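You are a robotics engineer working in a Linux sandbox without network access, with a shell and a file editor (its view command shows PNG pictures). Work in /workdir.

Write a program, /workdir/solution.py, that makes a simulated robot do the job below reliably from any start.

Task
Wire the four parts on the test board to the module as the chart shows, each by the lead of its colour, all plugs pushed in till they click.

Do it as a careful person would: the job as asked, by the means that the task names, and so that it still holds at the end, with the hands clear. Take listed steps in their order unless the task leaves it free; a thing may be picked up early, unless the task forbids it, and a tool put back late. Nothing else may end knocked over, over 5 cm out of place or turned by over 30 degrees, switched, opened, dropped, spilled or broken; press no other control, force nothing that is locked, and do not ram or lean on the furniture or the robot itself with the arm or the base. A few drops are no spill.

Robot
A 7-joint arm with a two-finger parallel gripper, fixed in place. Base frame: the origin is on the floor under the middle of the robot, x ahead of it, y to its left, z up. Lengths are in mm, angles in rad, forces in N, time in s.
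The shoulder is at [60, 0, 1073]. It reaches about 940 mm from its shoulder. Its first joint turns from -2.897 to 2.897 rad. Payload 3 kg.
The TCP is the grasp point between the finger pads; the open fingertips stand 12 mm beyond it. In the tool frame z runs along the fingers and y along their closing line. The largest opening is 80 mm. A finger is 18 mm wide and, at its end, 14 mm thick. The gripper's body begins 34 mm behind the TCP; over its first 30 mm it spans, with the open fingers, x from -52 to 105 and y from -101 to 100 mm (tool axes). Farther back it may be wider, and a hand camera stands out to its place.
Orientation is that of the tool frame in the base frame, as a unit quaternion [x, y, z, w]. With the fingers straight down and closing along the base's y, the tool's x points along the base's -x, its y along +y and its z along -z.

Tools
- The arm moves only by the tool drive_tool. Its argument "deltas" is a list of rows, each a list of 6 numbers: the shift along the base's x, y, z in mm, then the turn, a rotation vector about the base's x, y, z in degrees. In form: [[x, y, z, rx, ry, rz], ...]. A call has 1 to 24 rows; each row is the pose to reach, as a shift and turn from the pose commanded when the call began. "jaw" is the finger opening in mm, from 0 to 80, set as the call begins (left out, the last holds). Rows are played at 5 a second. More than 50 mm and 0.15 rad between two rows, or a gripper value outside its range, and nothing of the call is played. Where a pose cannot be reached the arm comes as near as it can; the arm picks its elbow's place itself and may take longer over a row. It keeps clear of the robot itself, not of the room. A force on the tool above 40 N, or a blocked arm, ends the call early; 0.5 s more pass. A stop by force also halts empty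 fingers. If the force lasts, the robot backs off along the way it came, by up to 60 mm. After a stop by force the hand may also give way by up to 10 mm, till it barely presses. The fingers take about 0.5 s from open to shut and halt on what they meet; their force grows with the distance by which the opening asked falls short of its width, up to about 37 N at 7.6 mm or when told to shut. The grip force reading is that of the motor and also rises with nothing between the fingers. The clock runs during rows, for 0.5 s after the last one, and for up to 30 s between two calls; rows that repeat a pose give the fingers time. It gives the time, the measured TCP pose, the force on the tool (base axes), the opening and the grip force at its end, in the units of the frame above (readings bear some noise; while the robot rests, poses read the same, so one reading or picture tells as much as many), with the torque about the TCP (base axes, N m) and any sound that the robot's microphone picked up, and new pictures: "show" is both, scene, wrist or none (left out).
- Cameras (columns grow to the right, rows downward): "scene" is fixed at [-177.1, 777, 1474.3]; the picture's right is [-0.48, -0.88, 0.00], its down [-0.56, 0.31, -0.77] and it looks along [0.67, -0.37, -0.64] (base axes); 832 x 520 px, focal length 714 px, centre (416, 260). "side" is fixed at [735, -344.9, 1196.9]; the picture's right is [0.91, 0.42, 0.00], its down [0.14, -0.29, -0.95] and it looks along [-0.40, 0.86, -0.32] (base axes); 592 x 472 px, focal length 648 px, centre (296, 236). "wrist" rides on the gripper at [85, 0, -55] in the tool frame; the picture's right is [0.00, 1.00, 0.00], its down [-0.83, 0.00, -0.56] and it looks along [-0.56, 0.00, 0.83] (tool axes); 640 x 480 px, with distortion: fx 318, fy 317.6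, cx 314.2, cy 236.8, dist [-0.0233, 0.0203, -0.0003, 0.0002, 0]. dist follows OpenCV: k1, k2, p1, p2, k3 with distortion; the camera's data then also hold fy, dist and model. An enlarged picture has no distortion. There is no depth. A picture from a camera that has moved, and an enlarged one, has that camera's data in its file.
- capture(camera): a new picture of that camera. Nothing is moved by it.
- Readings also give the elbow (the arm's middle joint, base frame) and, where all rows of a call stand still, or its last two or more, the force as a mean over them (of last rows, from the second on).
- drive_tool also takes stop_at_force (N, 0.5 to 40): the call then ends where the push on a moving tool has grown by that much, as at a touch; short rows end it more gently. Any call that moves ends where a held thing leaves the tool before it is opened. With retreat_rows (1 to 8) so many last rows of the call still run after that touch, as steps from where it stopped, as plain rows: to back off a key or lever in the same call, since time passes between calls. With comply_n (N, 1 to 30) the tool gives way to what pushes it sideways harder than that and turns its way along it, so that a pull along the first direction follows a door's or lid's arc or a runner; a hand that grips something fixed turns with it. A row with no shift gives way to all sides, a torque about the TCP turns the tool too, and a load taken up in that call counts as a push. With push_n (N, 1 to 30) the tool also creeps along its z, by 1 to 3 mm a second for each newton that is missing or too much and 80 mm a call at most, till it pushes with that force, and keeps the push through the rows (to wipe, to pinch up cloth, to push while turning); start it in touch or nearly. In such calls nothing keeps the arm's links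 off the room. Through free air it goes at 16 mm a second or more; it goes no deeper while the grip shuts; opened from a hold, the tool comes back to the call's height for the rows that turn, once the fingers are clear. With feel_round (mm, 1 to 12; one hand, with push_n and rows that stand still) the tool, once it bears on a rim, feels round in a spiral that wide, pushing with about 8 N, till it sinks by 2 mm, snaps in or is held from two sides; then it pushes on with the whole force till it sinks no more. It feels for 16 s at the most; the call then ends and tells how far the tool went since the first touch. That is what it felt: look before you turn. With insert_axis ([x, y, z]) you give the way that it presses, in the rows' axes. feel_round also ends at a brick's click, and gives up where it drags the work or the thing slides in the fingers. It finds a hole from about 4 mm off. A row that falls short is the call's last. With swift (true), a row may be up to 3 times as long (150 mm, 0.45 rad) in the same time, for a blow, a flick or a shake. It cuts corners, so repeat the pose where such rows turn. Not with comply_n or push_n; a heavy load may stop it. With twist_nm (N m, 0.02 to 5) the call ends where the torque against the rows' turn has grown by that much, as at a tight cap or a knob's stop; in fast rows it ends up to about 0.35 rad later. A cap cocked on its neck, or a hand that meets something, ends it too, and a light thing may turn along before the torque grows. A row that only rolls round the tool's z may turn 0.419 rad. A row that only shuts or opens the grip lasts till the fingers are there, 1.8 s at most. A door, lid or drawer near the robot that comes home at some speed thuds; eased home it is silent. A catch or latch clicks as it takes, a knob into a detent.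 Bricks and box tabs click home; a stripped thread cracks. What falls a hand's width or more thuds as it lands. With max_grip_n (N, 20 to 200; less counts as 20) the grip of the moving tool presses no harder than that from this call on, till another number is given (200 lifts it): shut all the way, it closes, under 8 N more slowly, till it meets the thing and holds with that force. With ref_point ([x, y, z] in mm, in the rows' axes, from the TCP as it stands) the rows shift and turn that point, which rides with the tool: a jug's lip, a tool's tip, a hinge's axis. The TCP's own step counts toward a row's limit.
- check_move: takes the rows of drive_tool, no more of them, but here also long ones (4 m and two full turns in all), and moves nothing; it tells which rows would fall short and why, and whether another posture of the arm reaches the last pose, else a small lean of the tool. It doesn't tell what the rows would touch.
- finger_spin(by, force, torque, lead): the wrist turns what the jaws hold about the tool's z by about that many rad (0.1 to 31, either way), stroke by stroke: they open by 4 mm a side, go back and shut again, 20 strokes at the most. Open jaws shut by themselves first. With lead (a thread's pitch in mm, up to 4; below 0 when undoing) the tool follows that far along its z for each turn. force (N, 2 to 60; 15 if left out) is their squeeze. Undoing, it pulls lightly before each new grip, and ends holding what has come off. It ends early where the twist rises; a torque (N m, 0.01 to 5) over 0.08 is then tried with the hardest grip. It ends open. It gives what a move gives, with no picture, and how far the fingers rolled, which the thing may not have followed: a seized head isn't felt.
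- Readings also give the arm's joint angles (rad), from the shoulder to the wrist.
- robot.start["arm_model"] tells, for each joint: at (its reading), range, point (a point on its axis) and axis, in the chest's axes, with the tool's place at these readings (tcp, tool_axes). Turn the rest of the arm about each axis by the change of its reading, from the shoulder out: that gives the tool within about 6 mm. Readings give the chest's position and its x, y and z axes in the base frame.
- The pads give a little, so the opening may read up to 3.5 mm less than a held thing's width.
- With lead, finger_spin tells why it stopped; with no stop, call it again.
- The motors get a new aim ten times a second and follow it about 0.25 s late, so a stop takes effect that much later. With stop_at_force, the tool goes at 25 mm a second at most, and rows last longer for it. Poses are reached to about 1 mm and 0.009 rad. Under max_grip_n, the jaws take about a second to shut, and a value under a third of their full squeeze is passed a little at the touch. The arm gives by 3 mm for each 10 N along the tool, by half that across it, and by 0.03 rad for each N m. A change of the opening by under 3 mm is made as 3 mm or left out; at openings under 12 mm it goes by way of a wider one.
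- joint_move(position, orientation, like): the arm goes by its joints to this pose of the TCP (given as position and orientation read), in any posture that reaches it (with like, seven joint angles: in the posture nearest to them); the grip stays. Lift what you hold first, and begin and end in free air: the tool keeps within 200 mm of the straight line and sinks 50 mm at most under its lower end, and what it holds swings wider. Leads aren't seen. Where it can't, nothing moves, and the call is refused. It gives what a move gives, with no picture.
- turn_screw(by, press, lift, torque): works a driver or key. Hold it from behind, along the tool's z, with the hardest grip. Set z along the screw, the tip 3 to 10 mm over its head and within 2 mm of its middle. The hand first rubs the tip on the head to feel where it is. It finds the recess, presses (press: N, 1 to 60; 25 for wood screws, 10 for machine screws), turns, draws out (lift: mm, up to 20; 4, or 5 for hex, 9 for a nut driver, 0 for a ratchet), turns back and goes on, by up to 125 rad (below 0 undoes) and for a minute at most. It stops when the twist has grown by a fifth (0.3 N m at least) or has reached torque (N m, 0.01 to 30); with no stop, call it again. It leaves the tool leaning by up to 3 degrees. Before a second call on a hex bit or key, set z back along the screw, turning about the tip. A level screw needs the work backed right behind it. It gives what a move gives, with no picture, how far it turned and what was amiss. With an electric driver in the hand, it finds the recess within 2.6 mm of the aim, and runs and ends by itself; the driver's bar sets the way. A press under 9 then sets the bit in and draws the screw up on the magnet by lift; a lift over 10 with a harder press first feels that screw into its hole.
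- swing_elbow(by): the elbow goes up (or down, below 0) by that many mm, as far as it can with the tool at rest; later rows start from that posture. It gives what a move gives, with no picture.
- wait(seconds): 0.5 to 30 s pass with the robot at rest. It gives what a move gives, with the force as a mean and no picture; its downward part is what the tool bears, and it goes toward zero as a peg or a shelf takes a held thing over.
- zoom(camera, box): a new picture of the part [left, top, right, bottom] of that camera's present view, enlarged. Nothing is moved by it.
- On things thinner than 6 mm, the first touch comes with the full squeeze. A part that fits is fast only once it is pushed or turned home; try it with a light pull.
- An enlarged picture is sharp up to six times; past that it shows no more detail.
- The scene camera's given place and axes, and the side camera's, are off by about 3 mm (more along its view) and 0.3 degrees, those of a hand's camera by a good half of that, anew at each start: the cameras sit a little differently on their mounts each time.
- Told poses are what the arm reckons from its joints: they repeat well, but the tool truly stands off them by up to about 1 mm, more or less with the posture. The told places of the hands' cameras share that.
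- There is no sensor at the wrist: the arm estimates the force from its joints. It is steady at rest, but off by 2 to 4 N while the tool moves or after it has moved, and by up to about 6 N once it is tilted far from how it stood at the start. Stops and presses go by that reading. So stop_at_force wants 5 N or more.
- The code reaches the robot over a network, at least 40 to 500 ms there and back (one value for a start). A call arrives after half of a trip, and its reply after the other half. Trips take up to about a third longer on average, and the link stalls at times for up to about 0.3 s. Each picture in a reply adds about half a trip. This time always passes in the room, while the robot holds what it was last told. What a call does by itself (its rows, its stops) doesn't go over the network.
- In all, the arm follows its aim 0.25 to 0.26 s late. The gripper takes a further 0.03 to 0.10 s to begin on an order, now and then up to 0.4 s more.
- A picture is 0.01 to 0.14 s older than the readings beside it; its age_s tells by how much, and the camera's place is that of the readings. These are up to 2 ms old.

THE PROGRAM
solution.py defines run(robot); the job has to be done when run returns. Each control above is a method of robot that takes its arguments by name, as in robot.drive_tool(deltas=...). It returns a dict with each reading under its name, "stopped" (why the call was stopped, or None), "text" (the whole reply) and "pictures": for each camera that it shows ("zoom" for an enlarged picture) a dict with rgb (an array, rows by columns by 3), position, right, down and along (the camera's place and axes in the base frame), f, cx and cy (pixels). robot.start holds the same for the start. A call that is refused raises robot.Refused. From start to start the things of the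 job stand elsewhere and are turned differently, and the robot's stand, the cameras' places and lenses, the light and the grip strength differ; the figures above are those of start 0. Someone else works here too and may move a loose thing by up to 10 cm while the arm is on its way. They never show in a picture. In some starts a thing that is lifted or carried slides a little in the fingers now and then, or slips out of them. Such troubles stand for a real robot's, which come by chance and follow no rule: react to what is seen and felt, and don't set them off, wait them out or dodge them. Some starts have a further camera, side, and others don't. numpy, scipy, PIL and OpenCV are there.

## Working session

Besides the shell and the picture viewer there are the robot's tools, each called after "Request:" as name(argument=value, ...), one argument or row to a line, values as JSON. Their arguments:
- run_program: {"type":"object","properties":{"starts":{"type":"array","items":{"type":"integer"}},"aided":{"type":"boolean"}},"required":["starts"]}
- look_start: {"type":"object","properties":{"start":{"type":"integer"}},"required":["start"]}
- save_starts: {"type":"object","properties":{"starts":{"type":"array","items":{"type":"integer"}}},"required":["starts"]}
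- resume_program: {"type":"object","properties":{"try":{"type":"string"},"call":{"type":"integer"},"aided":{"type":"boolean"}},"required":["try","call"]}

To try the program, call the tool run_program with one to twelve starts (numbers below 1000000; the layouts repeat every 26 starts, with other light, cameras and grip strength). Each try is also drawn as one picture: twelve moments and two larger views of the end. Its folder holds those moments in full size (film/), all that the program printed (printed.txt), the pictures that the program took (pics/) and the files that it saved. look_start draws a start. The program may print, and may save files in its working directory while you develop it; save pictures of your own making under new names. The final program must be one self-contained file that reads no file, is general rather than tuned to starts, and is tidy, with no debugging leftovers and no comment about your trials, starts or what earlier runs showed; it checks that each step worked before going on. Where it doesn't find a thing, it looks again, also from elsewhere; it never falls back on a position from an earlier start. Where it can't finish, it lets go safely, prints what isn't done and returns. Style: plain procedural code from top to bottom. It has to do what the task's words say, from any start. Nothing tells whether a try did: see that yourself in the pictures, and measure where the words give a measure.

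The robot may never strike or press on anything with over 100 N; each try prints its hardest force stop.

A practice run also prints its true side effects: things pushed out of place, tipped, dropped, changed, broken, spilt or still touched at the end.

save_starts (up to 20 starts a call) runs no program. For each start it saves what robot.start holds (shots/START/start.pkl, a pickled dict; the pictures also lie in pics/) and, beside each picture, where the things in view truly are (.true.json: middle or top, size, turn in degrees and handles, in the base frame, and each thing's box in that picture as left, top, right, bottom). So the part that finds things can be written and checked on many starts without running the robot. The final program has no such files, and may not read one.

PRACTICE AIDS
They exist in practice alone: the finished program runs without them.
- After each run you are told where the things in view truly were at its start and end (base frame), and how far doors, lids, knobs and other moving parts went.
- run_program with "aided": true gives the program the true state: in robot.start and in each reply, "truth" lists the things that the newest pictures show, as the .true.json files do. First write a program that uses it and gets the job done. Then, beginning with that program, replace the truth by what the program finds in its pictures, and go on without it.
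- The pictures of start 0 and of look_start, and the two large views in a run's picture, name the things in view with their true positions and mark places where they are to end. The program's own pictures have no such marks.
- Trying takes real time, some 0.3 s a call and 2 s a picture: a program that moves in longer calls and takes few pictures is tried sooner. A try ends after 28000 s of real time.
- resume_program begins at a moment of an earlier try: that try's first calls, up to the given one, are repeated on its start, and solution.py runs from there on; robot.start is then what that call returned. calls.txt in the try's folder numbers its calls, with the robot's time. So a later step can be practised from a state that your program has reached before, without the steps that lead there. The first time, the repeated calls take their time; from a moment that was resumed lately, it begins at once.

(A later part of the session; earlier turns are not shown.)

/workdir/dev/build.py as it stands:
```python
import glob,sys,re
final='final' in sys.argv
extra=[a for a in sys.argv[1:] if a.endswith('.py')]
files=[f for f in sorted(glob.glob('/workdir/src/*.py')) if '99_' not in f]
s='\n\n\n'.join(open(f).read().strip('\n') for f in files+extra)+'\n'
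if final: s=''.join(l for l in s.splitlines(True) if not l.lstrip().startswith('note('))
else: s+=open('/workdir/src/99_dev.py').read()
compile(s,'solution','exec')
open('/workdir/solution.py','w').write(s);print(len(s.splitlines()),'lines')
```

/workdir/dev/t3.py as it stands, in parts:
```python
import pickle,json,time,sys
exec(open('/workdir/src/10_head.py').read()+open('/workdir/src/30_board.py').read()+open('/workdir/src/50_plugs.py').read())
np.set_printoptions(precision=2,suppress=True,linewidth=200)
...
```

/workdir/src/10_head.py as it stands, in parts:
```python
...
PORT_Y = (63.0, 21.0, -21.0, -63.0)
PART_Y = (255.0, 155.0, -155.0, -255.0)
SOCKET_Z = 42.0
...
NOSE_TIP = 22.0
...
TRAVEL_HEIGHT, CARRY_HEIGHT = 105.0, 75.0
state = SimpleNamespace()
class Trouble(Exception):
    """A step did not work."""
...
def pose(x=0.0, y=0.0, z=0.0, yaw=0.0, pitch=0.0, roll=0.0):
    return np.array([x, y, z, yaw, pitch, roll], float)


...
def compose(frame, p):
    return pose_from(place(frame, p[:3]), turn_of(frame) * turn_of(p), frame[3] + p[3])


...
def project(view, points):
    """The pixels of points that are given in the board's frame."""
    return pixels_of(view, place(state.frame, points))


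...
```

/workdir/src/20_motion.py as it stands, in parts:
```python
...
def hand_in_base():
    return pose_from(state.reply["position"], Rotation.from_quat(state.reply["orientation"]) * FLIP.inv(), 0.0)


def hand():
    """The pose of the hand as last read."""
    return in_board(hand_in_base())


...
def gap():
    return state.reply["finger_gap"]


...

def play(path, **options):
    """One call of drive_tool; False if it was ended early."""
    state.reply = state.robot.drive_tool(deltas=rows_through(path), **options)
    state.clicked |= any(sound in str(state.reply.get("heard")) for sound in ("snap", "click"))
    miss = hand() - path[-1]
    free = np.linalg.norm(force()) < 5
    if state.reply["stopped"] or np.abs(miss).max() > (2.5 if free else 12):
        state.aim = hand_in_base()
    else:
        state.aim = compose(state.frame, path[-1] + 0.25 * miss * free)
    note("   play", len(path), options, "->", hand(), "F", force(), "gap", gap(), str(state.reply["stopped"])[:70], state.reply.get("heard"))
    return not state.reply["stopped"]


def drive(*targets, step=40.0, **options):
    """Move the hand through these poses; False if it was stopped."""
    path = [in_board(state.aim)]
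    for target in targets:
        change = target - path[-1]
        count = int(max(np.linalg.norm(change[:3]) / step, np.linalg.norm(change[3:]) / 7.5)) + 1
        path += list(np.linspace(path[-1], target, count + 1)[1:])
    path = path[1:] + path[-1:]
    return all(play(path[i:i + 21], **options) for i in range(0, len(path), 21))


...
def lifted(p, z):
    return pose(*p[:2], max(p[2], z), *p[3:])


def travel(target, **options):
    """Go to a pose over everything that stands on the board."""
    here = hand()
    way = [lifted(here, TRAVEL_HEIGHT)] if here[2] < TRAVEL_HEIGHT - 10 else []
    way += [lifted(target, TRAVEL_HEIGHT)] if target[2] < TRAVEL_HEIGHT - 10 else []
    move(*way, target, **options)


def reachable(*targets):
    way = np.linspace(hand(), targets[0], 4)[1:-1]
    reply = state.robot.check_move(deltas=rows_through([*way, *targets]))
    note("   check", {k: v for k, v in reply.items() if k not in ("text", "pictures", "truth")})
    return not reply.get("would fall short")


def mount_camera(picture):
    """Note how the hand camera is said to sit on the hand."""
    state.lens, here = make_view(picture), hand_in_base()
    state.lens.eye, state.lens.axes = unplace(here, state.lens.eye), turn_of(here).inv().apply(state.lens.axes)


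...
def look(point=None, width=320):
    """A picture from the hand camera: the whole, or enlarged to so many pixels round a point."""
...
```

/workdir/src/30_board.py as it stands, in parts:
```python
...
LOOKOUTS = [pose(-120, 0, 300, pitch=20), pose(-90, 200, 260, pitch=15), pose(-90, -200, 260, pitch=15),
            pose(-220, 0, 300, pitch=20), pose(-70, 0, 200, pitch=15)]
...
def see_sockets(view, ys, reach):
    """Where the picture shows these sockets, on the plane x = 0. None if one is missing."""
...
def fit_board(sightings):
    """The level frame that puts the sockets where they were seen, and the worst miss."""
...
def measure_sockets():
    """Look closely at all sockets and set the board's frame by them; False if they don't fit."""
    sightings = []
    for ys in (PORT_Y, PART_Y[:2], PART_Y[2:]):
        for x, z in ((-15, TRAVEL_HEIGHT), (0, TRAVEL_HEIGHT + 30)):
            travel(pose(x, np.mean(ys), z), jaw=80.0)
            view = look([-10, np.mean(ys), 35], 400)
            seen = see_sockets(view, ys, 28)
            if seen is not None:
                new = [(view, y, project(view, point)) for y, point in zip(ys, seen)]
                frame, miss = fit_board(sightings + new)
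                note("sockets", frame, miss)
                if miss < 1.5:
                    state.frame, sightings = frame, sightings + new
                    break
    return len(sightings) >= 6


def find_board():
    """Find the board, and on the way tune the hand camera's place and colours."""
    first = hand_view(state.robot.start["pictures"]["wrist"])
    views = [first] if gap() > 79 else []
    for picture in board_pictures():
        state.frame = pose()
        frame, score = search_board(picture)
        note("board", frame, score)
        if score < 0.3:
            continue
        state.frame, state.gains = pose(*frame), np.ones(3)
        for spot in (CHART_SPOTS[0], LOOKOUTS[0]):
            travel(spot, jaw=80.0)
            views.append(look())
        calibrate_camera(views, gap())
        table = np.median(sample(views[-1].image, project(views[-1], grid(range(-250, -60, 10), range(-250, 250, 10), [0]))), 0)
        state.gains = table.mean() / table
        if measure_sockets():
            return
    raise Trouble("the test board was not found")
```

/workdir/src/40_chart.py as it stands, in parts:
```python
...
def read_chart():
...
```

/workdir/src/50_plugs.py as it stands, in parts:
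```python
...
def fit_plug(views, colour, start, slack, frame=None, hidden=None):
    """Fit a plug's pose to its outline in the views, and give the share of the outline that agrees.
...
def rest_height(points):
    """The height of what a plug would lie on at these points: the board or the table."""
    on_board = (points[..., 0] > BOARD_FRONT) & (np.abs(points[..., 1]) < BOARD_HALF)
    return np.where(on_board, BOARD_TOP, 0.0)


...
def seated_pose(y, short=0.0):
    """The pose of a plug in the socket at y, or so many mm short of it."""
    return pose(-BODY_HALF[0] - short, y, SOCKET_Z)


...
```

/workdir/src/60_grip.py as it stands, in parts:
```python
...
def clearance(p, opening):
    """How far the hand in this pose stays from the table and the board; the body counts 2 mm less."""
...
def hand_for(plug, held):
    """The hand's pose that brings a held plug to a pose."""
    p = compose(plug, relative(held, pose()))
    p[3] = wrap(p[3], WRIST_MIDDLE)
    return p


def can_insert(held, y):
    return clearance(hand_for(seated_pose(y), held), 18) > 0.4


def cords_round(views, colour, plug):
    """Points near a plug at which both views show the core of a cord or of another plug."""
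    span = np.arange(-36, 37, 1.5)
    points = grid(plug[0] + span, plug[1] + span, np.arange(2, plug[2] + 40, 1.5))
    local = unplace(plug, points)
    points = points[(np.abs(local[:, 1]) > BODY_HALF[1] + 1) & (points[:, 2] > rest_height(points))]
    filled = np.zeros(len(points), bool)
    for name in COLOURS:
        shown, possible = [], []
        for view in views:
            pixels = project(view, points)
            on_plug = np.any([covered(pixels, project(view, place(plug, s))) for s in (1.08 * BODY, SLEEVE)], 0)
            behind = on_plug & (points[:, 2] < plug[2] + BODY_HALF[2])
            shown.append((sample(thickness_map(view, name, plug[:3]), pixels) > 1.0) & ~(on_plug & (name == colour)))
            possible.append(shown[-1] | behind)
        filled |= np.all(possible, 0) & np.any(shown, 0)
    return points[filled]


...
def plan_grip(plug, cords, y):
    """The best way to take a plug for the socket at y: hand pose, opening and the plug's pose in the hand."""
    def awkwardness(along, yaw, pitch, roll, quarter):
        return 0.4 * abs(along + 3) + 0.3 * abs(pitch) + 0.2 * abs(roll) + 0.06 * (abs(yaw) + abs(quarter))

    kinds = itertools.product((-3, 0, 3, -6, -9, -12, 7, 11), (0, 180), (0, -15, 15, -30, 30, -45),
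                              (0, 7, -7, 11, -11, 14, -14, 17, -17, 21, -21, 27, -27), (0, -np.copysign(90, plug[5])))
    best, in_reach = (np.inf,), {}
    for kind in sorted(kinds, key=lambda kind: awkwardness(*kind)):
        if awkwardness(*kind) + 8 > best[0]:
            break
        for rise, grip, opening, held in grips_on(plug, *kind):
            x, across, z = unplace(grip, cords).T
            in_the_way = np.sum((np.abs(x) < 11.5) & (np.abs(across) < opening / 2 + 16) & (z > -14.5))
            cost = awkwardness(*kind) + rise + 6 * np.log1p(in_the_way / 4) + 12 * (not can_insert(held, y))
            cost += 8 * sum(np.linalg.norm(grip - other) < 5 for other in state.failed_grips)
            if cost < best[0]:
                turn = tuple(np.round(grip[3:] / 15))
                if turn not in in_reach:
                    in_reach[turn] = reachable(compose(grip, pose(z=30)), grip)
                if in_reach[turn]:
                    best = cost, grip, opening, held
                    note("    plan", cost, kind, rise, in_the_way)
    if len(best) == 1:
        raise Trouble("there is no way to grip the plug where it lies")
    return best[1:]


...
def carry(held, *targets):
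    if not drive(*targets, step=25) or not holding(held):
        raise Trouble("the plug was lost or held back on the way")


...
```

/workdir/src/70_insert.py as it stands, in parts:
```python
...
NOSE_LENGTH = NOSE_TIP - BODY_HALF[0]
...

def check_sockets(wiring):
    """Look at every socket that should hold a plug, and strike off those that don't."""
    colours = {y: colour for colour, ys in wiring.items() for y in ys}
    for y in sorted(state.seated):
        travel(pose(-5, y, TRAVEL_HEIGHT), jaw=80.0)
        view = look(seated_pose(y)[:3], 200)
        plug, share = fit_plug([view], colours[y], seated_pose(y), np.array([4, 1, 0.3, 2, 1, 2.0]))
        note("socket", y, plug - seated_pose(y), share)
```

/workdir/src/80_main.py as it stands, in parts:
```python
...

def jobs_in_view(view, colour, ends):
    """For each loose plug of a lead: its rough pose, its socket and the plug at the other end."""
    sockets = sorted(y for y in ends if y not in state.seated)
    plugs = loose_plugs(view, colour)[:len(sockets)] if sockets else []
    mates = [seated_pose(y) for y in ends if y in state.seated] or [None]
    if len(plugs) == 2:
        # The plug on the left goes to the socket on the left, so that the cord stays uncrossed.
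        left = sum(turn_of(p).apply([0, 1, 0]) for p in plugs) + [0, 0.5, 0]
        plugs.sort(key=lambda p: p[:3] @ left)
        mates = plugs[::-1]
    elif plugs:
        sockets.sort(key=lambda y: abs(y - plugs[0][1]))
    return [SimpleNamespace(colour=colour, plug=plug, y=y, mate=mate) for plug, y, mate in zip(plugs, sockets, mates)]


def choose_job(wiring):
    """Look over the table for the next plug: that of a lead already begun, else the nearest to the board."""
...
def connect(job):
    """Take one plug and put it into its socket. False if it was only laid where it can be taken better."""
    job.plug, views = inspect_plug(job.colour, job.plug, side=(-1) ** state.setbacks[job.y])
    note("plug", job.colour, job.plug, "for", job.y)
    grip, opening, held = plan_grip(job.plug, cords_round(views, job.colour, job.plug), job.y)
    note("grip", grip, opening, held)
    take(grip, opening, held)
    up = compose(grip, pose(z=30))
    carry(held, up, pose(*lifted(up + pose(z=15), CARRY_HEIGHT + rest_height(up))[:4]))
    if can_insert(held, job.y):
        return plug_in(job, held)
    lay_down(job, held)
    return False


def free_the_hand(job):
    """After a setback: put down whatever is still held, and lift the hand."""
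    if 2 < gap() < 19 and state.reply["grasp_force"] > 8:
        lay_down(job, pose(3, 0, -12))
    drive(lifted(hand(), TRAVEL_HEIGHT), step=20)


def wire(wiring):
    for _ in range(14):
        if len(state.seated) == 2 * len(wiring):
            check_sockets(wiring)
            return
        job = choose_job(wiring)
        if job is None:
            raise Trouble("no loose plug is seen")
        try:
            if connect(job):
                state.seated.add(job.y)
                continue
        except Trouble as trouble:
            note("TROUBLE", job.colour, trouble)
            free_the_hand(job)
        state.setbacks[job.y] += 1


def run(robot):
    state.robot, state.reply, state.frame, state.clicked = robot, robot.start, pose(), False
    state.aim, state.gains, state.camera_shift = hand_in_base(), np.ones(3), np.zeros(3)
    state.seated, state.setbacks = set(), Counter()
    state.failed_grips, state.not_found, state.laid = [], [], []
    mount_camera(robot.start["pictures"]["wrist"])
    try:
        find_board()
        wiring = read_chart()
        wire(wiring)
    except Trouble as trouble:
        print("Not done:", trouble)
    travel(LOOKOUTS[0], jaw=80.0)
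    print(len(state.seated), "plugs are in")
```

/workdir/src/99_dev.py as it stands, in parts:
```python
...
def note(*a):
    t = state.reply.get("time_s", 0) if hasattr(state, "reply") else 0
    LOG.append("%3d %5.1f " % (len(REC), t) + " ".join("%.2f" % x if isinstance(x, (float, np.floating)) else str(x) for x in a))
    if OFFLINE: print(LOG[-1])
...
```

View /workdir/view/m.png

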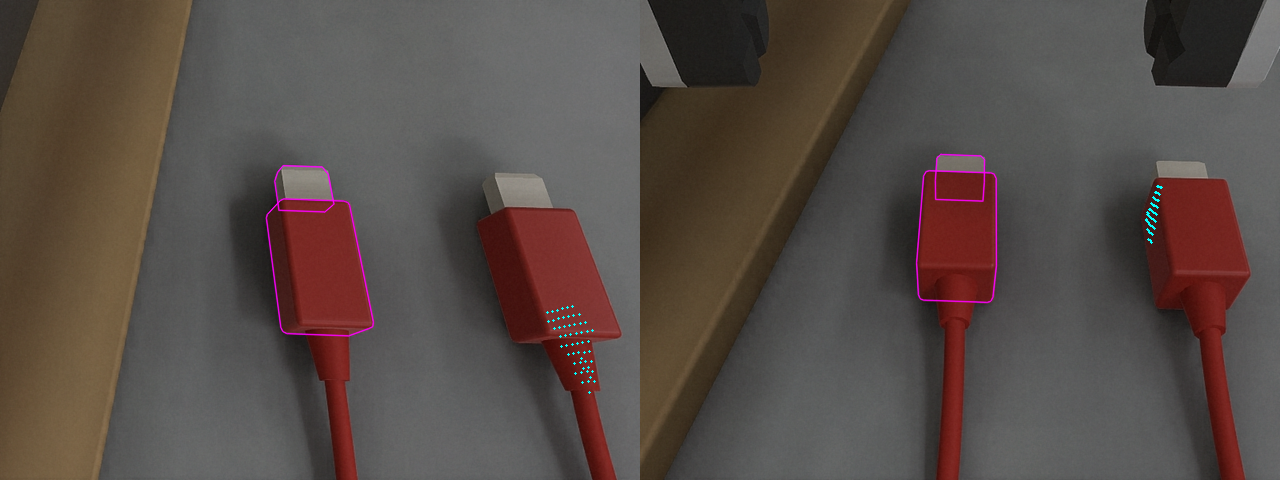

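```bash
cd /workdir && cp -r src src_v10 && cat > /tmp/ed.py <<'E'
import re
def sub(f,a,b,n=1):
    s=open('src/'+f).read(); assert s.count(a)>=1,(f,a); open('src/'+f,'w').write(s.replace(a,b) if n==0 else s.replace(a,b,n))
sub('20_motion.py','''def play(path, **options):
    """One call of drive_tool; False if it was ended early."""''','''def fell_short():
    return any(key.startswith("out of reach") for key in state.reply)


def play(path, **options):
    """One call of drive_tool; False if it was ended early."""''')
sub('20_motion.py','''    if state.reply["stopped"] or np.abs(miss).max() > (2.5 if free else 12):''','''    ended = state.reply["stopped"] or fell_short()
    if ended or np.abs(miss).max() > (2.5 if free else 12):''')
sub('20_motion.py','''state.reply.get("heard"))
    return not state.reply["stopped"]
''','''state.reply.get("heard"), "SHORT" * fell_short())
    return not ended
''')
sub('20_motion.py','''    return all(play(path[i:i + 21], **options) for i in range(0, len(path), 21))
''','''    for last_try in (False, True):
        if all(play(path[i:i + 21], **options) for i in range(0, len(path), 21)):
            return True
        if last_try or not fell_short():
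            return False
        state.reply = state.robot.swing_elbow(by=200)
        state.aim = hand_in_base()
        note("ELBOW", state.reply["joint angles"], state.reply["elbow"])
        path = path[np.argmin(np.linalg.norm((path - hand()) * [1, 1, 1, 5, 5, 5], axis=1)):]
''')
sub('20_motion.py','''def reachable(*targets):''','''def return_to(spot):
    """Go to a spot high over the table, in the posture that the arm first had there."""
    travel(spot, jaw=80.0)
    joints = np.array(state.reply["joint angles"])
    posture = state.postures.setdefault(tuple(spot), joints)
    if np.abs(joints - posture).max() > 0.4:
        state.reply = state.robot.joint_move(position=state.reply["position"], orientation=state.reply["orientation"],
                                             like=posture.tolist())
        state.aim = hand_in_base()
        note("POSTURE", joints, "->", state.reply["joint angles"], hand())


def reachable(*targets):''')
sub('30_board.py','''    sightings = []
    for ys in (PORT_Y, PART_Y[:2], PART_Y[2:]):
        for x, z in ((-15, TRAVEL_HEIGHT), (0, TRAVEL_HEIGHT + 30)):
            travel(pose(x, np.mean(ys), z), jaw=80.0)
            view = look([-10, np.mean(ys), 35], 400)
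            seen = see_sockets(view, ys, 28)
            if seen is not None:
                new = [(view, y, project(view, point)) for y, point in zip(ys, seen)]
                frame, miss = fit_board(sightings + new)
                note("sockets", frame, miss)
                if miss < 1.5:
                    state.frame, sightings = frame, sightings + new
                    break
    return len(sightings) >= 6
''','''    sightings = []
    for (x, z), ys in itertools.product(((-15, 0), (0, 25), (-25, 10)), (PORT_Y, PART_Y[:2], PART_Y[2:])):
        if any(y in ys for _, y, _ in sightings):
            continue
        travel(pose(x, np.mean(ys), TRAVEL_HEIGHT + z), jaw=80.0)
        view = look([-10, np.mean(ys), 35], 400)
        seen = see_sockets(view, ys, 28)
        if seen is not None:
            new = [(view, y, project(view, point)) for y, point in zip(ys, seen)]
            frame, miss = fit_board(sightings + new)
            note("sockets", frame, miss)
            if miss < 1.5:
                state.frame, sightings = frame, sightings + new
    return len(sightings) >= 6
''')
sub('60_grip.py','''def can_insert(held, y):
    return clearance(hand_for(seated_pose(y), held), 18) > 0.4
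''','''def can_insert(held, y, margin=0.4):
    return clearance(hand_for(seated_pose(y), held), 18) > margin
''')
sub('60_grip.py','np.arange(2, plug[2] + 40, 1.5)','np.arange(2, plug[2] + 22, 1.5)')
sub('60_grip.py','''0.3 * abs(pitch) + 0.2''','''0.3 * abs(pitch + 10) + 0.2''')
sub('60_grip.py','(0, -15, 15, -30, 30, -45)','(-10, 0, -20, 15, -30, 30, -45)')
sub('60_grip.py','12 * (not can_insert(held, y))','12 * (not can_insert(held, y, 2))')
s=open('src/70_insert.py').read()
s=s[:s.index('def check_sockets')]+'''def is_home(colour, y):
    """Look whether a plug of this colour sits fully in the socket at y."""
    home = seated_pose(y)
    for x, across in ((-5, 0), (10, 25), (10, -25)):
        travel(pose(x, y + across, TRAVEL_HEIGHT), jaw=80.0)
        plug, share = fit_plug([look(home[:3], 200)], colour, home, np.array([4, 1, 0.3, 2, 1, 2.0]))
        note("socket", y, plug - home, share)
        if share > 0.5 and abs(plug[0] - home[0]) < 2:
            return True
    return False
'''
open('src/70_insert.py','w').write(s)
s=open('src/80_main.py').read()
s=s.replace('''        travel(spot, jaw=80.0)
        state.overview''','''        return_to(spot)
        state.overview''')
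s=s.replace('''    up = compose(grip, pose(z=30))
    carry(held, up, pose(*lifted(up + pose(z=15), CARRY_HEIGHT + rest_height(up))[:4]))
''','''    if job.plug[0] > -NOSE_TIP - 2 and job.plug[2] > SOCKET_Z - 8:
        grip = grip - pose(x=NOSE_LENGTH + 6)  # It sticks in a socket: draw it out first.
        carry(held, grip)
    up = compose(grip, pose(z=30))
    carry(held, up, pose(*lifted(up + pose(z=15), CARRY_HEIGHT + rest_height(up))[:4]))
''')
s=s[:s.index('def wire(')]+'''def wire(wiring):
    """Put in plug after plug, till all are seen to be home."""
    colours = {y: colour for colour, ends in wiring.items() for y in ends}
    for _ in range(MOST_ROUNDS):
        job = None
        try:
            job = choose_job(wiring) if len(state.seated) < len(colours) else None
            if job is None:
                state.seated = {y for y in sorted(colours) if is_home(colours[y], y)}
                if len(state.seated) == len(colours):
                    return
            elif connect(job):
                state.seated.add(job.y)
            else:
                state.setbacks[job.y] += 1
        except (Trouble, state.robot.Refused) as trouble:
            note("TROUBLE", trouble)
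            print("Trying again:", trouble)
            if job is not None:
                state.setbacks[job.y] += 1
            free_the_hand(job)
    missing = sorted({colours[y] for y in colours if y not in state.seated})
    raise Trouble(f"these leads are not plugged in at both ends: {', '.join(missing) or 'not checked'}")


def run(robot):
    state.robot, state.reply, state.frame, state.clicked = robot, robot.start, pose(), False
    state.aim, state.gains, state.camera_shift = hand_in_base(), np.ones(3), np.zeros(3)
    state.seated, state.setbacks, state.postures = set(), Counter(), {}
    state.failed_grips, state.not_found, state.laid = [], [], []
    mount_camera(robot.start["pictures"]["wrist"])
    try:
        find_board()
        wire(read_chart())
        print("Done: all plugs are in their sockets.")
    except (Trouble, robot.Refused) as trouble:
        print("Not done:", trouble)
    if state.postures:
        drive(lifted(hand(), TRAVEL_HEIGHT), LOOKOUTS[0], jaw=80.0)
'''
s=s.replace('''def jobs_in_view''','''MOST_ROUNDS = 22


def jobs_in_view''',1)
s=s.replace('''    if 2 < gap() < 19 and''','''    if job is not None and 2 < gap() < 19 and''')
open('src/80_main.py','w').write(s)
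E
python3 /tmp/ed.py && python3 dev/build.py && cat > dev/summ.py <<'E'
import sys,glob,re
for d in sorted(glob.glob('/workdir/runs/%03d_*'%int(sys.argv[1])),key=lambda d:int(d.split('start')[1])):
    try:L=open(d+'/log.txt').read().splitlines()
    except: print(d,'no log');continue
    ev=[];n=0
    for l in L:
        m=l.split(None,2)
        if len(m)<3 or not m[0].isdigit(): continue
        c,t,x=m
        if x.startswith('plug '):
            p=[float(v) for v in re.search(r'\[(.*?)\]',x).group(1).split()]
            odd=abs(p[4])>8 or abs(p[5])>8 or p[2]>10
            ev.append('| %s %s%s'%(c,x.split()[1][0],'(%d,%d,%d,%d,%d,%d)'%tuple(p) if odd else ''))
        elif x.startswith('aim '): ev.append('a')
        elif x.startswith('pushed') and 'True' in x: ev.append('OK')
        elif x.startswith('lay down'): ev.append('LAY')
        elif x.startswith('TROUBLE'): ev.append('T[%s:%s]'%(c,x[8:45]))
        elif x.startswith('ELBOW'): ev.append('ELBOW%s'%c)
        elif x.startswith('POSTURE'): ev.append('P')
        elif x.startswith('EV '): ev.append(x[3:60])
        elif re.match(r'socket -?\d',x):
            p=[float(v) for v in re.search(r'\[(.*?)\]',x).group(1).split()];sh=float(x.split()[-1])
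            if abs(p[0])>1 or abs(p[3])>2.5 or sh<.6: ev.append('S%s(%.1f,%.1f,%.2f)'%(x.split()[1][:-3],p[0],p[3],sh))
    print(d.split('start')[1]+':',' '.join(ev).replace(' a OK',''))
E
python3 dev/summ.py 10
```

```text
1214 lines
0: | 20 r a LAY | 37 g | 57 g | 77 r | 97 r | 118 y | 138 y a LAY | 155 y | 175 b | 195 b a LAY | 212 b a LAY | 229 b
3: | 20 r | 40 r a LAY | 57 r a LAY | 74 r | 94 g | 114 g | 134 b | 154 b a LAY | 171 b | 191 y | 211 y
7: | 20 g a | 52 g | 72 r | 92 r | 112 b | 132 b | 152 y | 172 y
10: | 20 r | 40 r(-137,95,8,-97,1,-89) LAY | 55 r | 75 g | 95 g | 115 y | 135 y | 155 b | 175 b a LAY | 192 b a
15: | 32 r a LAY | 49 g | 69 g | 89 r | 109 r(-176,169,8,-98,0,12) | 130 y | 150 y | 170 b | 190 b
21: | 20 r | 40 r | 60 g | 80 g | 100 y | 120 y a | 150 b | 170 b a LAY | 187 b S255(-0.7,5.9,0.81)
```

Request:
run_program(
  starts=[1,2,4,5,6,8,9,10,11,12,13,14],
)

```text
start 1: the program ran to its end; ended at 305 s after 202 calls; force stops 0; side effects: none; picture: runs/011_start1/film.png
truly, at the start (base frame, mm): red lead middle [246.0, 537.0, 744.0]; red plug middle [355.0, 537.0, 747.0], turned -104.0 degrees; red plug middle [344.0, 489.0, 747.0], turned -103.0 degrees; blue lead middle [447.0, 274.0, 743.0]; blue plug middle [356.0, 334.0, 747.0], turned 69.0 degrees; blue plug middle [338.0, 288.0, 747.0], turned 69.0 degrees; yellow lead middle [228.0, 517.0, 745.0]; yellow plug middle [295.0, 431.0, 747.0], turned -153.0 degrees; yellow plug middle [251.0, 411.0, 747.0], turned -155.0 degrees; green lead middle [574.0, 326.0, 743.0]; green plug middle [484.0, 392.0, 747.0], turned 75.0 degrees; green plug middle [471.0, 343.0, 747.0], turned 75.0 degrees
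truly, at the end (base frame, mm): red lead middle [348.0, 544.0, 762.0]; red plug middle [327.0, 687.0, 782.0], turned -44.0 degrees; red plug middle [492.0, 522.0, 782.0], turned -46.0 degrees; blue lead middle [412.0, 473.0, 768.0]; blue plug middle [552.0, 462.0, 782.0], turned -45.0 degrees; blue plug middle [397.0, 617.0, 782.0], turned -45.0 degrees; yellow lead middle [503.0, 440.0, 766.0]; yellow plug middle [462.0, 552.0, 782.0], turned -44.0 degrees; yellow plug middle [617.0, 397.0, 783.0], turned -45.0 degrees; green lead middle [558.0, 351.0, 770.0]; green plug middle [687.0, 327.0, 782.0], turned -45.0 degrees; green plug middle [522.0, 492.0, 782.0], turned 135.0 degrees; wiring chart middle [737.0, 645.0, 873.0], turned -55.0 degrees
Done: all plugs are in their sockets.

start 2: the program ran to its end; ended at 594 s after 387 calls; force stops 0; side effects: none; picture: runs/011_start2/film.png
truly, at the start (base frame, mm): red lead middle [387.0, 535.0, 743.0]; red plug middle [483.0, 483.0, 747.0], turned -130.0 degrees; red plug middle [450.0, 445.0, 747.0], turned -132.0 degrees; blue lead middle [481.0, 220.0, 743.0]; blue plug middle [482.0, 329.0, 747.0], turned 13.0 degrees; blue plug middle [433.0, 318.0, 747.0], turned 13.0 degrees; yellow lead middle [299.0, 606.0, 744.0]; yellow plug middle [331.0, 508.0, 747.0], turned -177.0 degrees; yellow plug middle [303.0, 494.0, 747.0], turned -167.0 degrees; green lead middle [623.0, 262.0, 743.0]; green plug middle [598.0, 368.0, 747.0], turned 27.0 degrees; green plug middle [553.0, 346.0, 747.0], turned 27.0 degrees
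truly, at the end (base frame, mm): red lead middle [417.0, 548.0, 764.0]; red plug middle [398.0, 687.0, 782.0], turned -44.0 degrees; red plug middle [563.0, 522.0, 782.0], turned -45.0 degrees; blue lead middle [480.0, 477.0, 761.0]; blue plug middle [621.0, 463.0, 782.0], turned -48.0 degrees; blue plug middle [468.0, 617.0, 782.0], turned -45.0 degrees; yellow lead middle [547.0, 410.0, 762.0]; yellow plug middle [533.0, 551.0, 782.0], turned -45.0 degrees; yellow plug middle [687.0, 397.0, 782.0], turned -45.0 degrees; green lead middle [613.0, 349.0, 761.0]; green plug middle [757.0, 327.0, 782.0], turned -48.0 degrees; green plug middle [592.0, 492.0, 782.0], turned -45.0 degrees; wiring chart middle [779.0, 651.0, 873.0], turned -43.0 degrees
Trying again: the fingers did not get down to the plug
Trying again: the fingers did not get down to the plug
Trying again: the fingers did not get down to the plug
Trying again: the fingers did not get down to the plug
Trying again: the fingers did not get down to the plug
Done: all plugs are in their sockets.

start 4: the program ran to its end; ended at 274 s after 195 calls; force stops 0; side effects: none; picture: runs/011_start4/film.png
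truly, at the start (base frame, mm): red lead middle [347.0, 544.0, 744.0]; red plug middle [433.0, 477.0, 747.0], turned -141.0 degrees; red plug middle [394.0, 445.0, 747.0], turned -142.0 degrees; blue lead middle [569.0, 180.0, 743.0]; blue plug middle [492.0, 257.0, 747.0], turned 58.0 degrees; blue plug middle [466.0, 215.0, 747.0], turned 58.0 degrees; yellow lead middle [363.0, 461.0, 743.0]; yellow plug middle [445.0, 389.0, 747.0], turned -147.0 degrees; yellow plug middle [404.0, 360.0, 747.0], turned -145.0 degrees; green lead middle [603.0, 280.0, 743.0]; green plug middle [534.0, 364.0, 747.0], turned 53.0 degrees; green plug middle [504.0, 324.0, 747.0], turned 53.0 degrees
truly, at the end (base frame, mm): red lead middle [379.0, 520.0, 762.0]; red plug middle [362.0, 652.0, 782.0], turned -45.0 degrees; red plug middle [528.0, 486.0, 782.0], turned -45.0 degrees; blue lead middle [448.0, 437.0, 770.0]; blue plug middle [587.0, 427.0, 782.0], turned -45.0 degrees; blue plug middle [433.0, 581.0, 782.0], turned -45.0 degrees; yellow lead middle [511.0, 375.0, 762.0]; yellow plug middle [498.0, 516.0, 782.0], turned -44.0 degrees; yellow plug middle [652.0, 362.0, 782.0], turned -46.0 degrees; green lead middle [589.0, 313.0, 769.0]; green plug middle [722.0, 291.0, 782.0], turned -46.0 degrees; green plug middle [557.0, 457.0, 782.0], turned 136.0 degrees; wiring chart middle [714.0, 711.0, 873.0], turned -44.0 degrees
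Done: all plugs are in their sockets.

start 5: the program ran to its end; ended at 771 s after 435 calls; force stops 0; side effects: none; picture: runs/011_start5/film.png
truly, at the start (base frame, mm): red lead middle [355.0, 525.0, 743.0]; red plug middle [448.0, 469.0, 747.0], turned -135.0 degrees; red plug middle [413.0, 433.0, 747.0], turned -135.0 degrees; blue lead middle [458.0, 197.0, 743.0]; blue plug middle [417.0, 297.0, 747.0], turned 35.0 degrees; blue plug middle [376.0, 269.0, 747.0], turned 35.0 degrees; yellow lead middle [236.0, 464.0, 743.0]; yellow plug middle [335.0, 417.0, 747.0], turned -129.0 degrees; yellow plug middle [303.0, 378.0, 747.0], turned -129.0 degrees; green lead middle [563.0, 314.0, 743.0]; green plug middle [515.0, 412.0, 747.0], turned 40.0 degrees; green plug middle [476.0, 380.0, 747.0], turned 40.0 degrees
truly, at the end (base frame, mm): red lead middle [300.0, 530.0, 760.0]; red plug middle [326.0, 687.0, 782.0], turned -45.0 degrees; red plug middle [267.0, 410.0, 750.0], turned -143.0 degrees; blue lead middle [405.0, 484.0, 766.0]; blue plug middle [551.0, 463.0, 782.0], turned -45.0 degrees; blue plug middle [397.0, 617.0, 782.0], turned -45.0 degrees; yellow lead middle [476.0, 411.0, 762.0]; yellow plug middle [462.0, 552.0, 782.0], turned -45.0 degrees; yellow plug middle [617.0, 397.0, 782.0], turned -45.0 degrees; green lead middle [554.0, 347.0, 768.0]; green plug middle [687.0, 327.0, 782.0], turned -46.0 degrees; green plug middle [522.0, 491.0, 781.0], turned 137.0 degrees; wiring chart middle [694.0, 714.0, 873.0], turned -48.0 degrees
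Trying again: the red plug is not where it was seen
Not done: these leads are not plugged in at both ends: red

start 6: the program ran to its end; ended at 288 s after 195 calls; force stops 0; side effects: none; picture: runs/011_start6/film.png
truly, at the start (base frame, mm): red lead middle [340.0, 558.0, 743.0]; red plug middle [431.0, 498.0, 747.0], turned -137.0 degrees; red plug middle [395.0, 464.0, 747.0], turned -137.0 degrees; blue lead middle [586.0, 167.0, 743.0]; blue plug middle [504.0, 239.0, 747.0], turned 62.0 degrees; blue plug middle [481.0, 195.0, 747.0], turned 62.0 degrees; yellow lead middle [338.0, 420.0, 743.0]; yellow plug middle [407.0, 336.0, 747.0], turned -154.0 degrees; yellow plug middle [363.0, 314.0, 747.0], turned -154.0 degrees; green lead middle [610.0, 282.0, 743.0]; green plug middle [550.0, 372.0, 747.0], turned 47.0 degrees; green plug middle [516.0, 336.0, 747.0], turned 47.0 degrees
truly, at the end (base frame, mm): red lead middle [382.0, 517.0, 768.0]; red plug middle [362.0, 652.0, 782.0], turned -43.0 degrees; red plug middle [527.0, 487.0, 782.0], turned 135.0 degrees; blue lead middle [448.0, 437.0, 769.0]; blue plug middle [587.0, 427.0, 782.0], turned -45.0 degrees; blue plug middle [433.0, 581.0, 782.0], turned -45.0 degrees; yellow lead middle [508.0, 376.0, 771.0]; yellow plug middle [498.0, 516.0, 782.0], turned -45.0 degrees; yellow plug middle [652.0, 362.0, 782.0], turned -45.0 degrees; green lead middle [590.0, 313.0, 768.0]; green plug middle [723.0, 291.0, 782.0], turned -46.0 degrees; green plug middle [557.0, 456.0, 782.0], turned 135.0 degrees; wiring chart middle [737.0, 597.0, 873.0], turned -45.0 degrees
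Done: all plugs are in their sockets.

start 8: the program ran to its end; ended at 708 s after 382 calls; force stops 0; side effects: none; picture: runs/011_start8/film.png
truly, at the start (base frame, mm): red lead middle [313.0, 557.0, 744.0]; red plug middle [420.0, 536.0, 747.0], turned -116.0 degrees; red plug middle [400.0, 490.0, 747.0], turned -114.0 degrees; blue lead middle [523.0, 266.0, 743.0]; blue plug middle [460.0, 355.0, 747.0], turned 48.0 degrees; blue plug middle [427.0, 318.0, 747.0], turned 48.0 degrees; yellow lead middle [290.0, 567.0, 745.0]; yellow plug middle [345.0, 472.0, 747.0], turned -158.0 degrees; yellow plug middle [298.0, 460.0, 747.0], turned -161.0 degrees; green lead middle [613.0, 341.0, 743.0]; green plug middle [562.0, 438.0, 747.0], turned 41.0 degrees; green plug middle [524.0, 405.0, 747.0], turned 41.0 degrees
truly, at the end (base frame, mm): red lead middle [458.0, 545.0, 776.0]; red plug middle [398.0, 687.0, 782.0], turned -43.0 degrees; red plug middle [563.0, 522.0, 782.0], turned -45.0 degrees; blue lead middle [496.0, 472.0, 766.0]; blue plug middle [622.0, 463.0, 782.0], turned -45.0 degrees; blue plug middle [468.0, 617.0, 782.0], turned -45.0 degrees; yellow lead middle [558.0, 461.0, 776.0]; yellow plug middle [533.0, 552.0, 782.0], turned -45.0 degrees; yellow plug middle [686.0, 398.0, 782.0], turned -48.0 degrees; green lead middle [627.0, 345.0, 769.0]; green plug middle [758.0, 327.0, 782.0], turned -45.0 degrees; green plug middle [592.0, 492.0, 782.0], turned -45.0 degrees; wiring chart middle [805.0, 653.0, 873.0], turned -55.0 degrees
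Trying again: the plug was lost or held back on the way
Trying again: the yellow plug is not where it was seen
Trying again: the green plug is not where it was seen
Trying again: the yellow plug is not where it was seen
Not done: these leads are not plugged in at both ends: not checked

start 9: the program ran to its end; ended at 540 s after 360 calls; force stops 0; side effects: none; picture: runs/011_start9/film.png
truly, at the start (base frame, mm): red lead middle [252.0, 575.0, 743.0]; red plug middle [355.0, 539.0, 747.0], turned -122.0 degrees; red plug middle [328.0, 497.0, 747.0], turned -122.0 degrees; blue lead middle [507.0, 301.0, 743.0]; blue plug middle [405.0, 337.0, 747.0], turned 83.0 degrees; blue plug middle [399.0, 288.0, 747.0], turned 83.0 degrees; yellow lead middle [247.0, 461.0, 743.0]; yellow plug middle [351.0, 427.0, 747.0], turned -121.0 degrees; yellow plug middle [325.0, 384.0, 747.0], turned -121.0 degrees; green lead middle [483.0, 416.0, 743.0]; green plug middle [420.0, 505.0, 747.0], turned 49.0 degrees; green plug middle [387.0, 467.0, 747.0], turned 49.0 degrees
truly, at the end (base frame, mm): red lead middle [312.0, 579.0, 761.0]; red plug middle [291.0, 722.0, 782.0], turned -44.0 degrees; red plug middle [457.0, 557.0, 782.0], turned -45.0 degrees; blue lead middle [374.0, 512.0, 764.0]; blue plug middle [516.0, 498.0, 782.0], turned -45.0 degrees; blue plug middle [362.0, 652.0, 782.0], turned -45.0 degrees; yellow lead middle [441.0, 446.0, 762.0]; yellow plug middle [427.0, 587.0, 782.0], turned -44.0 degrees; yellow plug middle [581.0, 433.0, 783.0], turned -46.0 degrees; green lead middle [523.0, 381.0, 770.0]; green plug middle [652.0, 362.0, 782.0], turned -46.0 degrees; green plug middle [486.0, 527.0, 782.0],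 turned -45.0 degrees; wiring chart middle [708.0, 715.0, 873.0], turned -42.0 degrees
Done: all plugs are in their sockets.

start 10: the program ran to its end; ended at 299 s after 206 calls; force stops 0; side effects: none; picture: runs/011_start10/film.png
truly, at the start (base frame, mm): red lead middle [281.0, 497.0, 743.0]; red plug middle [385.0, 463.0, 747.0], turned -121.0 degrees; red plug middle [359.0, 420.0, 747.0], turned -121.0 degrees; blue lead middle [457.0, 121.0, 743.0]; blue plug middle [427.0, 226.0, 747.0], turned 29.0 degrees; blue plug middle [383.0, 202.0, 747.0], turned 29.0 degrees; yellow lead middle [190.0, 437.0, 743.0]; yellow plug middle [297.0, 418.0, 747.0], turned -113.0 degrees; yellow plug middle [278.0, 372.0, 747.0], turned -113.0 degrees; green lead middle [503.0, 293.0, 743.0]; green plug middle [445.0, 385.0, 747.0], turned 46.0 degrees; green plug middle [410.0, 349.0, 747.0], turned 46.0 degrees
truly, at the end (base frame, mm): red lead middle [346.0, 474.0, 761.0]; red plug middle [327.0, 616.0, 782.0], turned -43.0 degrees; red plug middle [491.0, 451.0, 782.0], turned -47.0 degrees; blue lead middle [412.0, 401.0, 771.0]; blue plug middle [551.0, 392.0, 782.0], turned -45.0 degrees; blue plug middle [397.0, 546.0, 782.0], turned -45.0 degrees; yellow lead middle [476.0, 341.0, 762.0]; yellow plug middle [462.0, 481.0, 782.0], turned -44.0 degrees; yellow plug middle [617.0, 327.0, 782.0], turned -45.0 degrees; green lead middle [555.0, 277.0, 769.0]; green plug middle [687.0, 256.0, 783.0], turned -46.0 degrees; green plug middle [522.0, 421.0, 782.0], turned 138.0 degrees; wiring chart middle [597.0, 679.0, 873.0], turned -40.0 degrees
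Done: all plugs are in their sockets.

start 11: the program ran to its end; ended at 345 s after 227 calls; force stops 0; side effects: none; picture: runs/011_start11/film.png
truly, at the start (base frame, mm): red lead middle [342.0, 618.0, 743.0]; red plug middle [428.0, 551.0, 747.0], turned -141.0 degrees; red plug middle [389.0, 520.0, 747.0], turned -141.0 degrees; blue lead middle [498.0, 366.0, 743.0]; blue plug middle [406.0, 424.0, 747.0], turned 71.0 degrees; blue plug middle [389.0, 377.0, 747.0], turned 71.0 degrees; yellow lead middle [281.0, 554.0, 743.0]; yellow plug middle [365.0, 484.0, 747.0], turned -143.0 degrees; yellow plug middle [325.0, 454.0, 747.0], turned -143.0 degrees; green lead middle [580.0, 410.0, 743.0]; green plug middle [494.0, 483.0, 747.0], turned 74.0 degrees; green plug middle [480.0, 435.0, 747.0], turned 74.0 degrees
truly, at the end (base frame, mm): red lead middle [360.0, 646.0, 763.0]; red plug middle [326.0, 758.0, 782.0], turned -44.0 degrees; red plug middle [492.0, 593.0, 782.0], turned -45.0 degrees; blue lead middle [410.0, 547.0, 764.0]; blue plug middle [551.0, 533.0, 782.0], turned -45.0 degrees; blue plug middle [397.0, 687.0, 782.0], turned -45.0 degrees; yellow lead middle [476.0, 482.0, 762.0]; yellow plug middle [462.0, 622.0, 782.0], turned -45.0 degrees; yellow plug middle [616.0, 468.0, 782.0], turned -45.0 degrees; green lead middle [570.0, 445.0, 768.0]; green plug middle [687.0, 398.0, 782.0], turned -45.0 degrees; green plug middle [522.0, 563.0, 782.0], turned -44.0 degrees; wiring chart middle [670.0, 762.0, 873.0], turned -46.0 degrees
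Trying again: the plug was lost or held back on the way
Trying again: the plug is not seen in the fingers
Done: all plugs are in their sockets.

start 12: the program ran to its end; ended at 351 s after 208 calls; force stops 0; side effects: none; picture: runs/011_start12/film.png
truly, at the start (base frame, mm): red lead middle [281.0, 610.0, 743.0]; red plug middle [386.0, 578.0, 747.0], turned -120.0 degrees; red plug middle [361.0, 535.0, 747.0], turned -120.0 degrees; blue lead middle [529.0, 324.0, 744.0]; blue plug middle [443.0, 389.0, 747.0], turned 67.0 degrees; blue plug middle [421.0, 344.0, 747.0], turned 66.0 degrees; yellow lead middle [189.0, 522.0, 743.0]; yellow plug middle [295.0, 497.0, 747.0], turned -117.0 degrees; yellow plug middle [273.0, 452.0, 747.0], turned -117.0 degrees; green lead middle [497.0, 401.0, 743.0]; green plug middle [465.0, 505.0, 747.0], turned 30.0 degrees; green plug middle [422.0, 480.0, 747.0], turned 30.0 degrees
truly, at the end (base frame, mm): red lead middle [347.0, 615.0, 761.0]; red plug middle [326.0, 758.0, 782.0], turned -44.0 degrees; red plug middle [492.0, 593.0, 782.0], turned -46.0 degrees; blue lead middle [411.0, 547.0, 762.0]; blue plug middle [551.0, 534.0, 782.0], turned -45.0 degrees; blue plug middle [397.0, 688.0, 782.0], turned -45.0 degrees; yellow lead middle [475.0, 481.0, 764.0]; yellow plug middle [462.0, 622.0, 782.0], turned -44.0 degrees; yellow plug middle [616.0, 468.0, 782.0], turned -45.0 degrees; green lead middle [544.0, 418.0, 762.0]; green plug middle [687.0, 398.0, 782.0], turned -46.0 degrees; green plug middle [522.0, 563.0, 782.0], turned -45.0 degrees; wiring chart middle [781.0, 678.0, 873.0], turned -54.0 degrees
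Done: all plugs are in their sockets.

start 13: the program ran to its end; ended at 356 s after 213 calls; force stops 0; side effects: none; picture: runs/011_start13/film.png
truly, at the start (base frame, mm): red lead middle [393.0, 590.0, 743.0]; red plug middle [474.0, 517.0, 747.0], turned -145.0 degrees; red plug middle [433.0, 488.0, 747.0], turned -145.0 degrees; blue lead middle [635.0, 236.0, 743.0]; blue plug middle [556.0, 311.0, 747.0], turned 59.0 degrees; blue plug middle [531.0, 268.0, 747.0], turned 59.0 degrees; yellow lead middle [333.0, 431.0, 743.0]; yellow plug middle [419.0, 364.0, 747.0], turned -141.0 degrees; yellow plug middle [380.0, 333.0, 747.0], turned -141.0 degrees; green lead middle [577.0, 361.0, 743.0]; green plug middle [517.0, 450.0, 747.0], turned 44.0 degrees; green plug middle [480.0, 415.0, 747.0], turned 44.0 degrees
truly, at the end (base frame, mm): red lead middle [446.0, 559.0, 769.0]; red plug middle [563.0, 522.0, 782.0], turned -46.0 degrees; red plug middle [397.0, 687.0, 782.0], turned -44.0 degrees; blue lead middle [484.0, 472.0, 766.0]; blue plug middle [622.0, 463.0, 782.0], turned -45.0 degrees; blue plug middle [468.0, 616.0, 782.0], turned -43.0 degrees; yellow lead middle [545.0, 410.0, 767.0]; yellow plug middle [533.0, 552.0, 782.0], turned -45.0 degrees; yellow plug middle [687.0, 397.0, 782.0], turned -46.0 degrees; green lead middle [625.0, 348.0, 768.0]; green plug middle [757.0, 327.0, 782.0], turned -49.0 degrees; green plug middle [592.0, 492.0, 782.0], turned 135.0 degrees; wiring chart middle [806.0, 636.0, 873.0], turned -42.0 degrees
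Trying again: the plug is not seen in the fingers
Done: all plugs are in their sockets.

start 14: the program ran to its end; ended at 373 s after 266 calls; force stops 0; side effects: none; picture: runs/011_start14/film.png
truly, at the start (base frame, mm): red lead middle [260.0, 649.0, 743.0]; red plug middle [342.0, 577.0, 747.0], turned -145.0 degrees; red plug middle [301.0, 548.0, 747.0], turned -145.0 degrees; blue lead middle [450.0, 270.0, 743.0]; blue plug middle [368.0, 342.0, 747.0], turned 62.0 degrees; blue plug middle [345.0, 298.0, 747.0], turned 62.0 degrees; yellow lead middle [171.0, 582.0, 743.0]; yellow plug middle [253.0, 510.0, 747.0], turned -145.0 degrees; yellow plug middle [212.0, 481.0, 747.0], turned -145.0 degrees; green lead middle [440.0, 413.0, 743.0]; green plug middle [402.0, 515.0, 747.0], turned 34.0 degrees; green plug middle [360.0, 487.0, 747.0], turned 34.0 degrees
truly, at the end (base frame, mm): red lead middle [315.0, 585.0, 763.0]; red plug middle [291.0, 723.0, 782.0], turned -45.0 degrees; red plug middle [457.0, 557.0, 782.0], turned -45.0 degrees; blue lead middle [375.0, 511.0, 764.0]; blue plug middle [516.0, 498.0, 782.0], turned -45.0 degrees; blue plug middle [362.0, 652.0, 782.0], turned -45.0 degrees; yellow lead middle [467.0, 456.0, 767.0]; yellow plug middle [427.0, 587.0, 782.0], turned -45.0 degrees; yellow plug middle [581.0, 433.0, 782.0], turned -45.0 degrees; green lead middle [508.0, 383.0, 762.0]; green plug middle [651.0, 362.0, 782.0], turned -48.0 degrees; green plug middle [486.0, 527.0, 782.0], turned -44.0 degrees
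Done: all plugs are in their sockets.
```

```bash
cd /workdir; cp -r src src_v11; python3 dev/summ.py 11
```

```text
1: | 22 r | 42 r | 62 g | 83 g(-180,-108,8,111,0,17) P | 105 y P | 128 y P | 150 b P | 171 b
2: | 20 g | 40 g | 60 r | 80 r(-156,46,9,-102,1,-89) LAY | 95 r(-96,95,10,-99,13,88) LAY | 110 r(-146,93,10,-92,9,-90) LAY | 125 r(-191,99,10,-115,13,89) LAY | 140 y T[144:the fingers did not get down to the p] P | 152 y T[157:the fingers did not get down to the p] P | 165 b | 185 b P | 206 y T[210:the fingers did not get down to the p] P | 218 y T[222:the fingers did not get down to the p] P | 230 r(-100,100,9,-67,3,87) LAY | 245 r(-260,118,8,-134,2,89) LAY P | 261 y T[265:the fingers did not get down to the p] P | 273 y P | 295 y P | 316 r S-63(0.0,-3.2,0.69) S155(0.0,0.0,0.00) S155(0.0,0.0,0.00) S155(0.0,0.0,0.00) | 356 b S-255(0.4,-2.6,0.82) S-63(0.1,-3.2,0.70)
4: | 20 r | 41 r(-133,84,9,-108,11,0) | 61 g | 81 g P | 102 y | 123 y | 143 b | 163 b
5: | 20 g | 40 g | 61 r | 81 r(-148,15,9,-81,8,-88) LAY | 96 r(-101,97,11,-31,17,89) LAY | 111 r(-149,91,11,-59,18,-89) LAY | 126 r(-100,95,11,-33,18,89) LAY P | 142 y a a a | 190 y P | 211 b | 231 b P | 253 r(-106,83,8,217,0,-89) LAY P | 271 r(-183,95,9,-86,-2,-84) LAY P | 287 r(-181,100,8,-88,-3,-86) LAY P | 303 r(-231,98,9,-101,2,-79) LAY P | 320 r(-260,105,9,-100,2,-79) LAY P | 336 r(-196,100,9,-100,2,-76) LAY P | 353 r(-195,100,9,-100,1,-75) LAY P T[369:the red plug is not where it was seen] | 384 r(-151,84,11,-82,8,-71) LAY P | 408 r(-151,86,13,-79,8,-69) LAY P | 424 r(-193,101,9,-99,0,-72) LAY
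6: | 20 r | 40 r | 60 g | 80 g | 100 b P | 122 b P | 144 y | 164 y
8: | 20 g | 40 g(-139,-37,8,79,3,-90) LAY | 55 g(-101,-95,11,36,16,88) LAY | 70 g(-149,-87,11,61,17,-89) LAY | 85 g(-101,-96,11,39,16,-89) LAY | 100 r | 120 r T[125:the plug was lost or held back on the] | 132 r | 152 b | 172 b P | 193 g(-147,-90,11,60,17,-89) LAY | 208 g(-196,-100,11,85,18,89) LAY | 223 g(-237,-125,10,105,14,-89) LAY | 238 g(-196,-101,11,85,17,89) LAY T[254:the yellow plug is not where it was s] | 262 g(-238,-124,10,106,13,90) LAY | 277 g(-297,-123,9,102,6,89) LAY T[292:the green plug is not where it was se] T[299:the yellow plug is not where it was s] | 315 y | 337 y P | 367 g(-91,-102,13,53,30,0)
9: | 20 g | 40 g(-141,1,7,89,0,-89) LAY | 55 g(-102,-95,11,36,18,88) LAY | 70 g(-148,-92,11,69,17,-89) LAY | 85 g(-102,-96,11,41,18,89) LAY | 100 r | 120 r(-154,71,7,-95,-1,-88) LAY P | 136 r | 156 y | 176 y | 196 b P | 217 b P | 238 g(-162,-62,9,86,10,-89) LAY | 253 g(-190,-114,11,97,16,89) LAY | 268 g(-232,-125,8,121,9,-88) LAY | 283 g(-193,-101,10,95,13,89) LAY | 298 g(-233,-126,9,121,8,-89) LAY | 313 g(-292,-126,9,108,6,89) LAY | 328 g(-181,-97,14,100,37,0)
10: | 20 r | 40 r | 60 g a | 94 g | 114 y | 134 y P | 155 b | 175 b S-21(0.1,2.6,0.80)
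11: | 20 g T[25:the plug was lost or held back on the] | 32 r | 52 r | 72 g T[83:the plug is not seen in the fingers] LAY | 95 g | 115 g(-200,-177,8,-82,0,12) | 135 y | 155 y | 175 b P | 196 b
12: | 20 g | 40 g | 60 r | 80 r(-154,75,7,-96,0,-89) LAY | 95 r | 115 b P | 136 b P | 157 y | 177 y
13: | 20 r T[28:the plug is not seen in the fingers] LAY | 39 g P | 60 g | 80 r | 100 r(-161,129,10,-69,0,24) | 121 b | 141 b P | 162 y | 182 y S-255(-0.1,-3.7,0.83)
14: | 20 g | 40 g | 60 r | 80 r | 100 y | 121 y P | 143 b a a a a a a LAY | 215 b | 235 b S-255(-0.5,-2.6,0.84)
```

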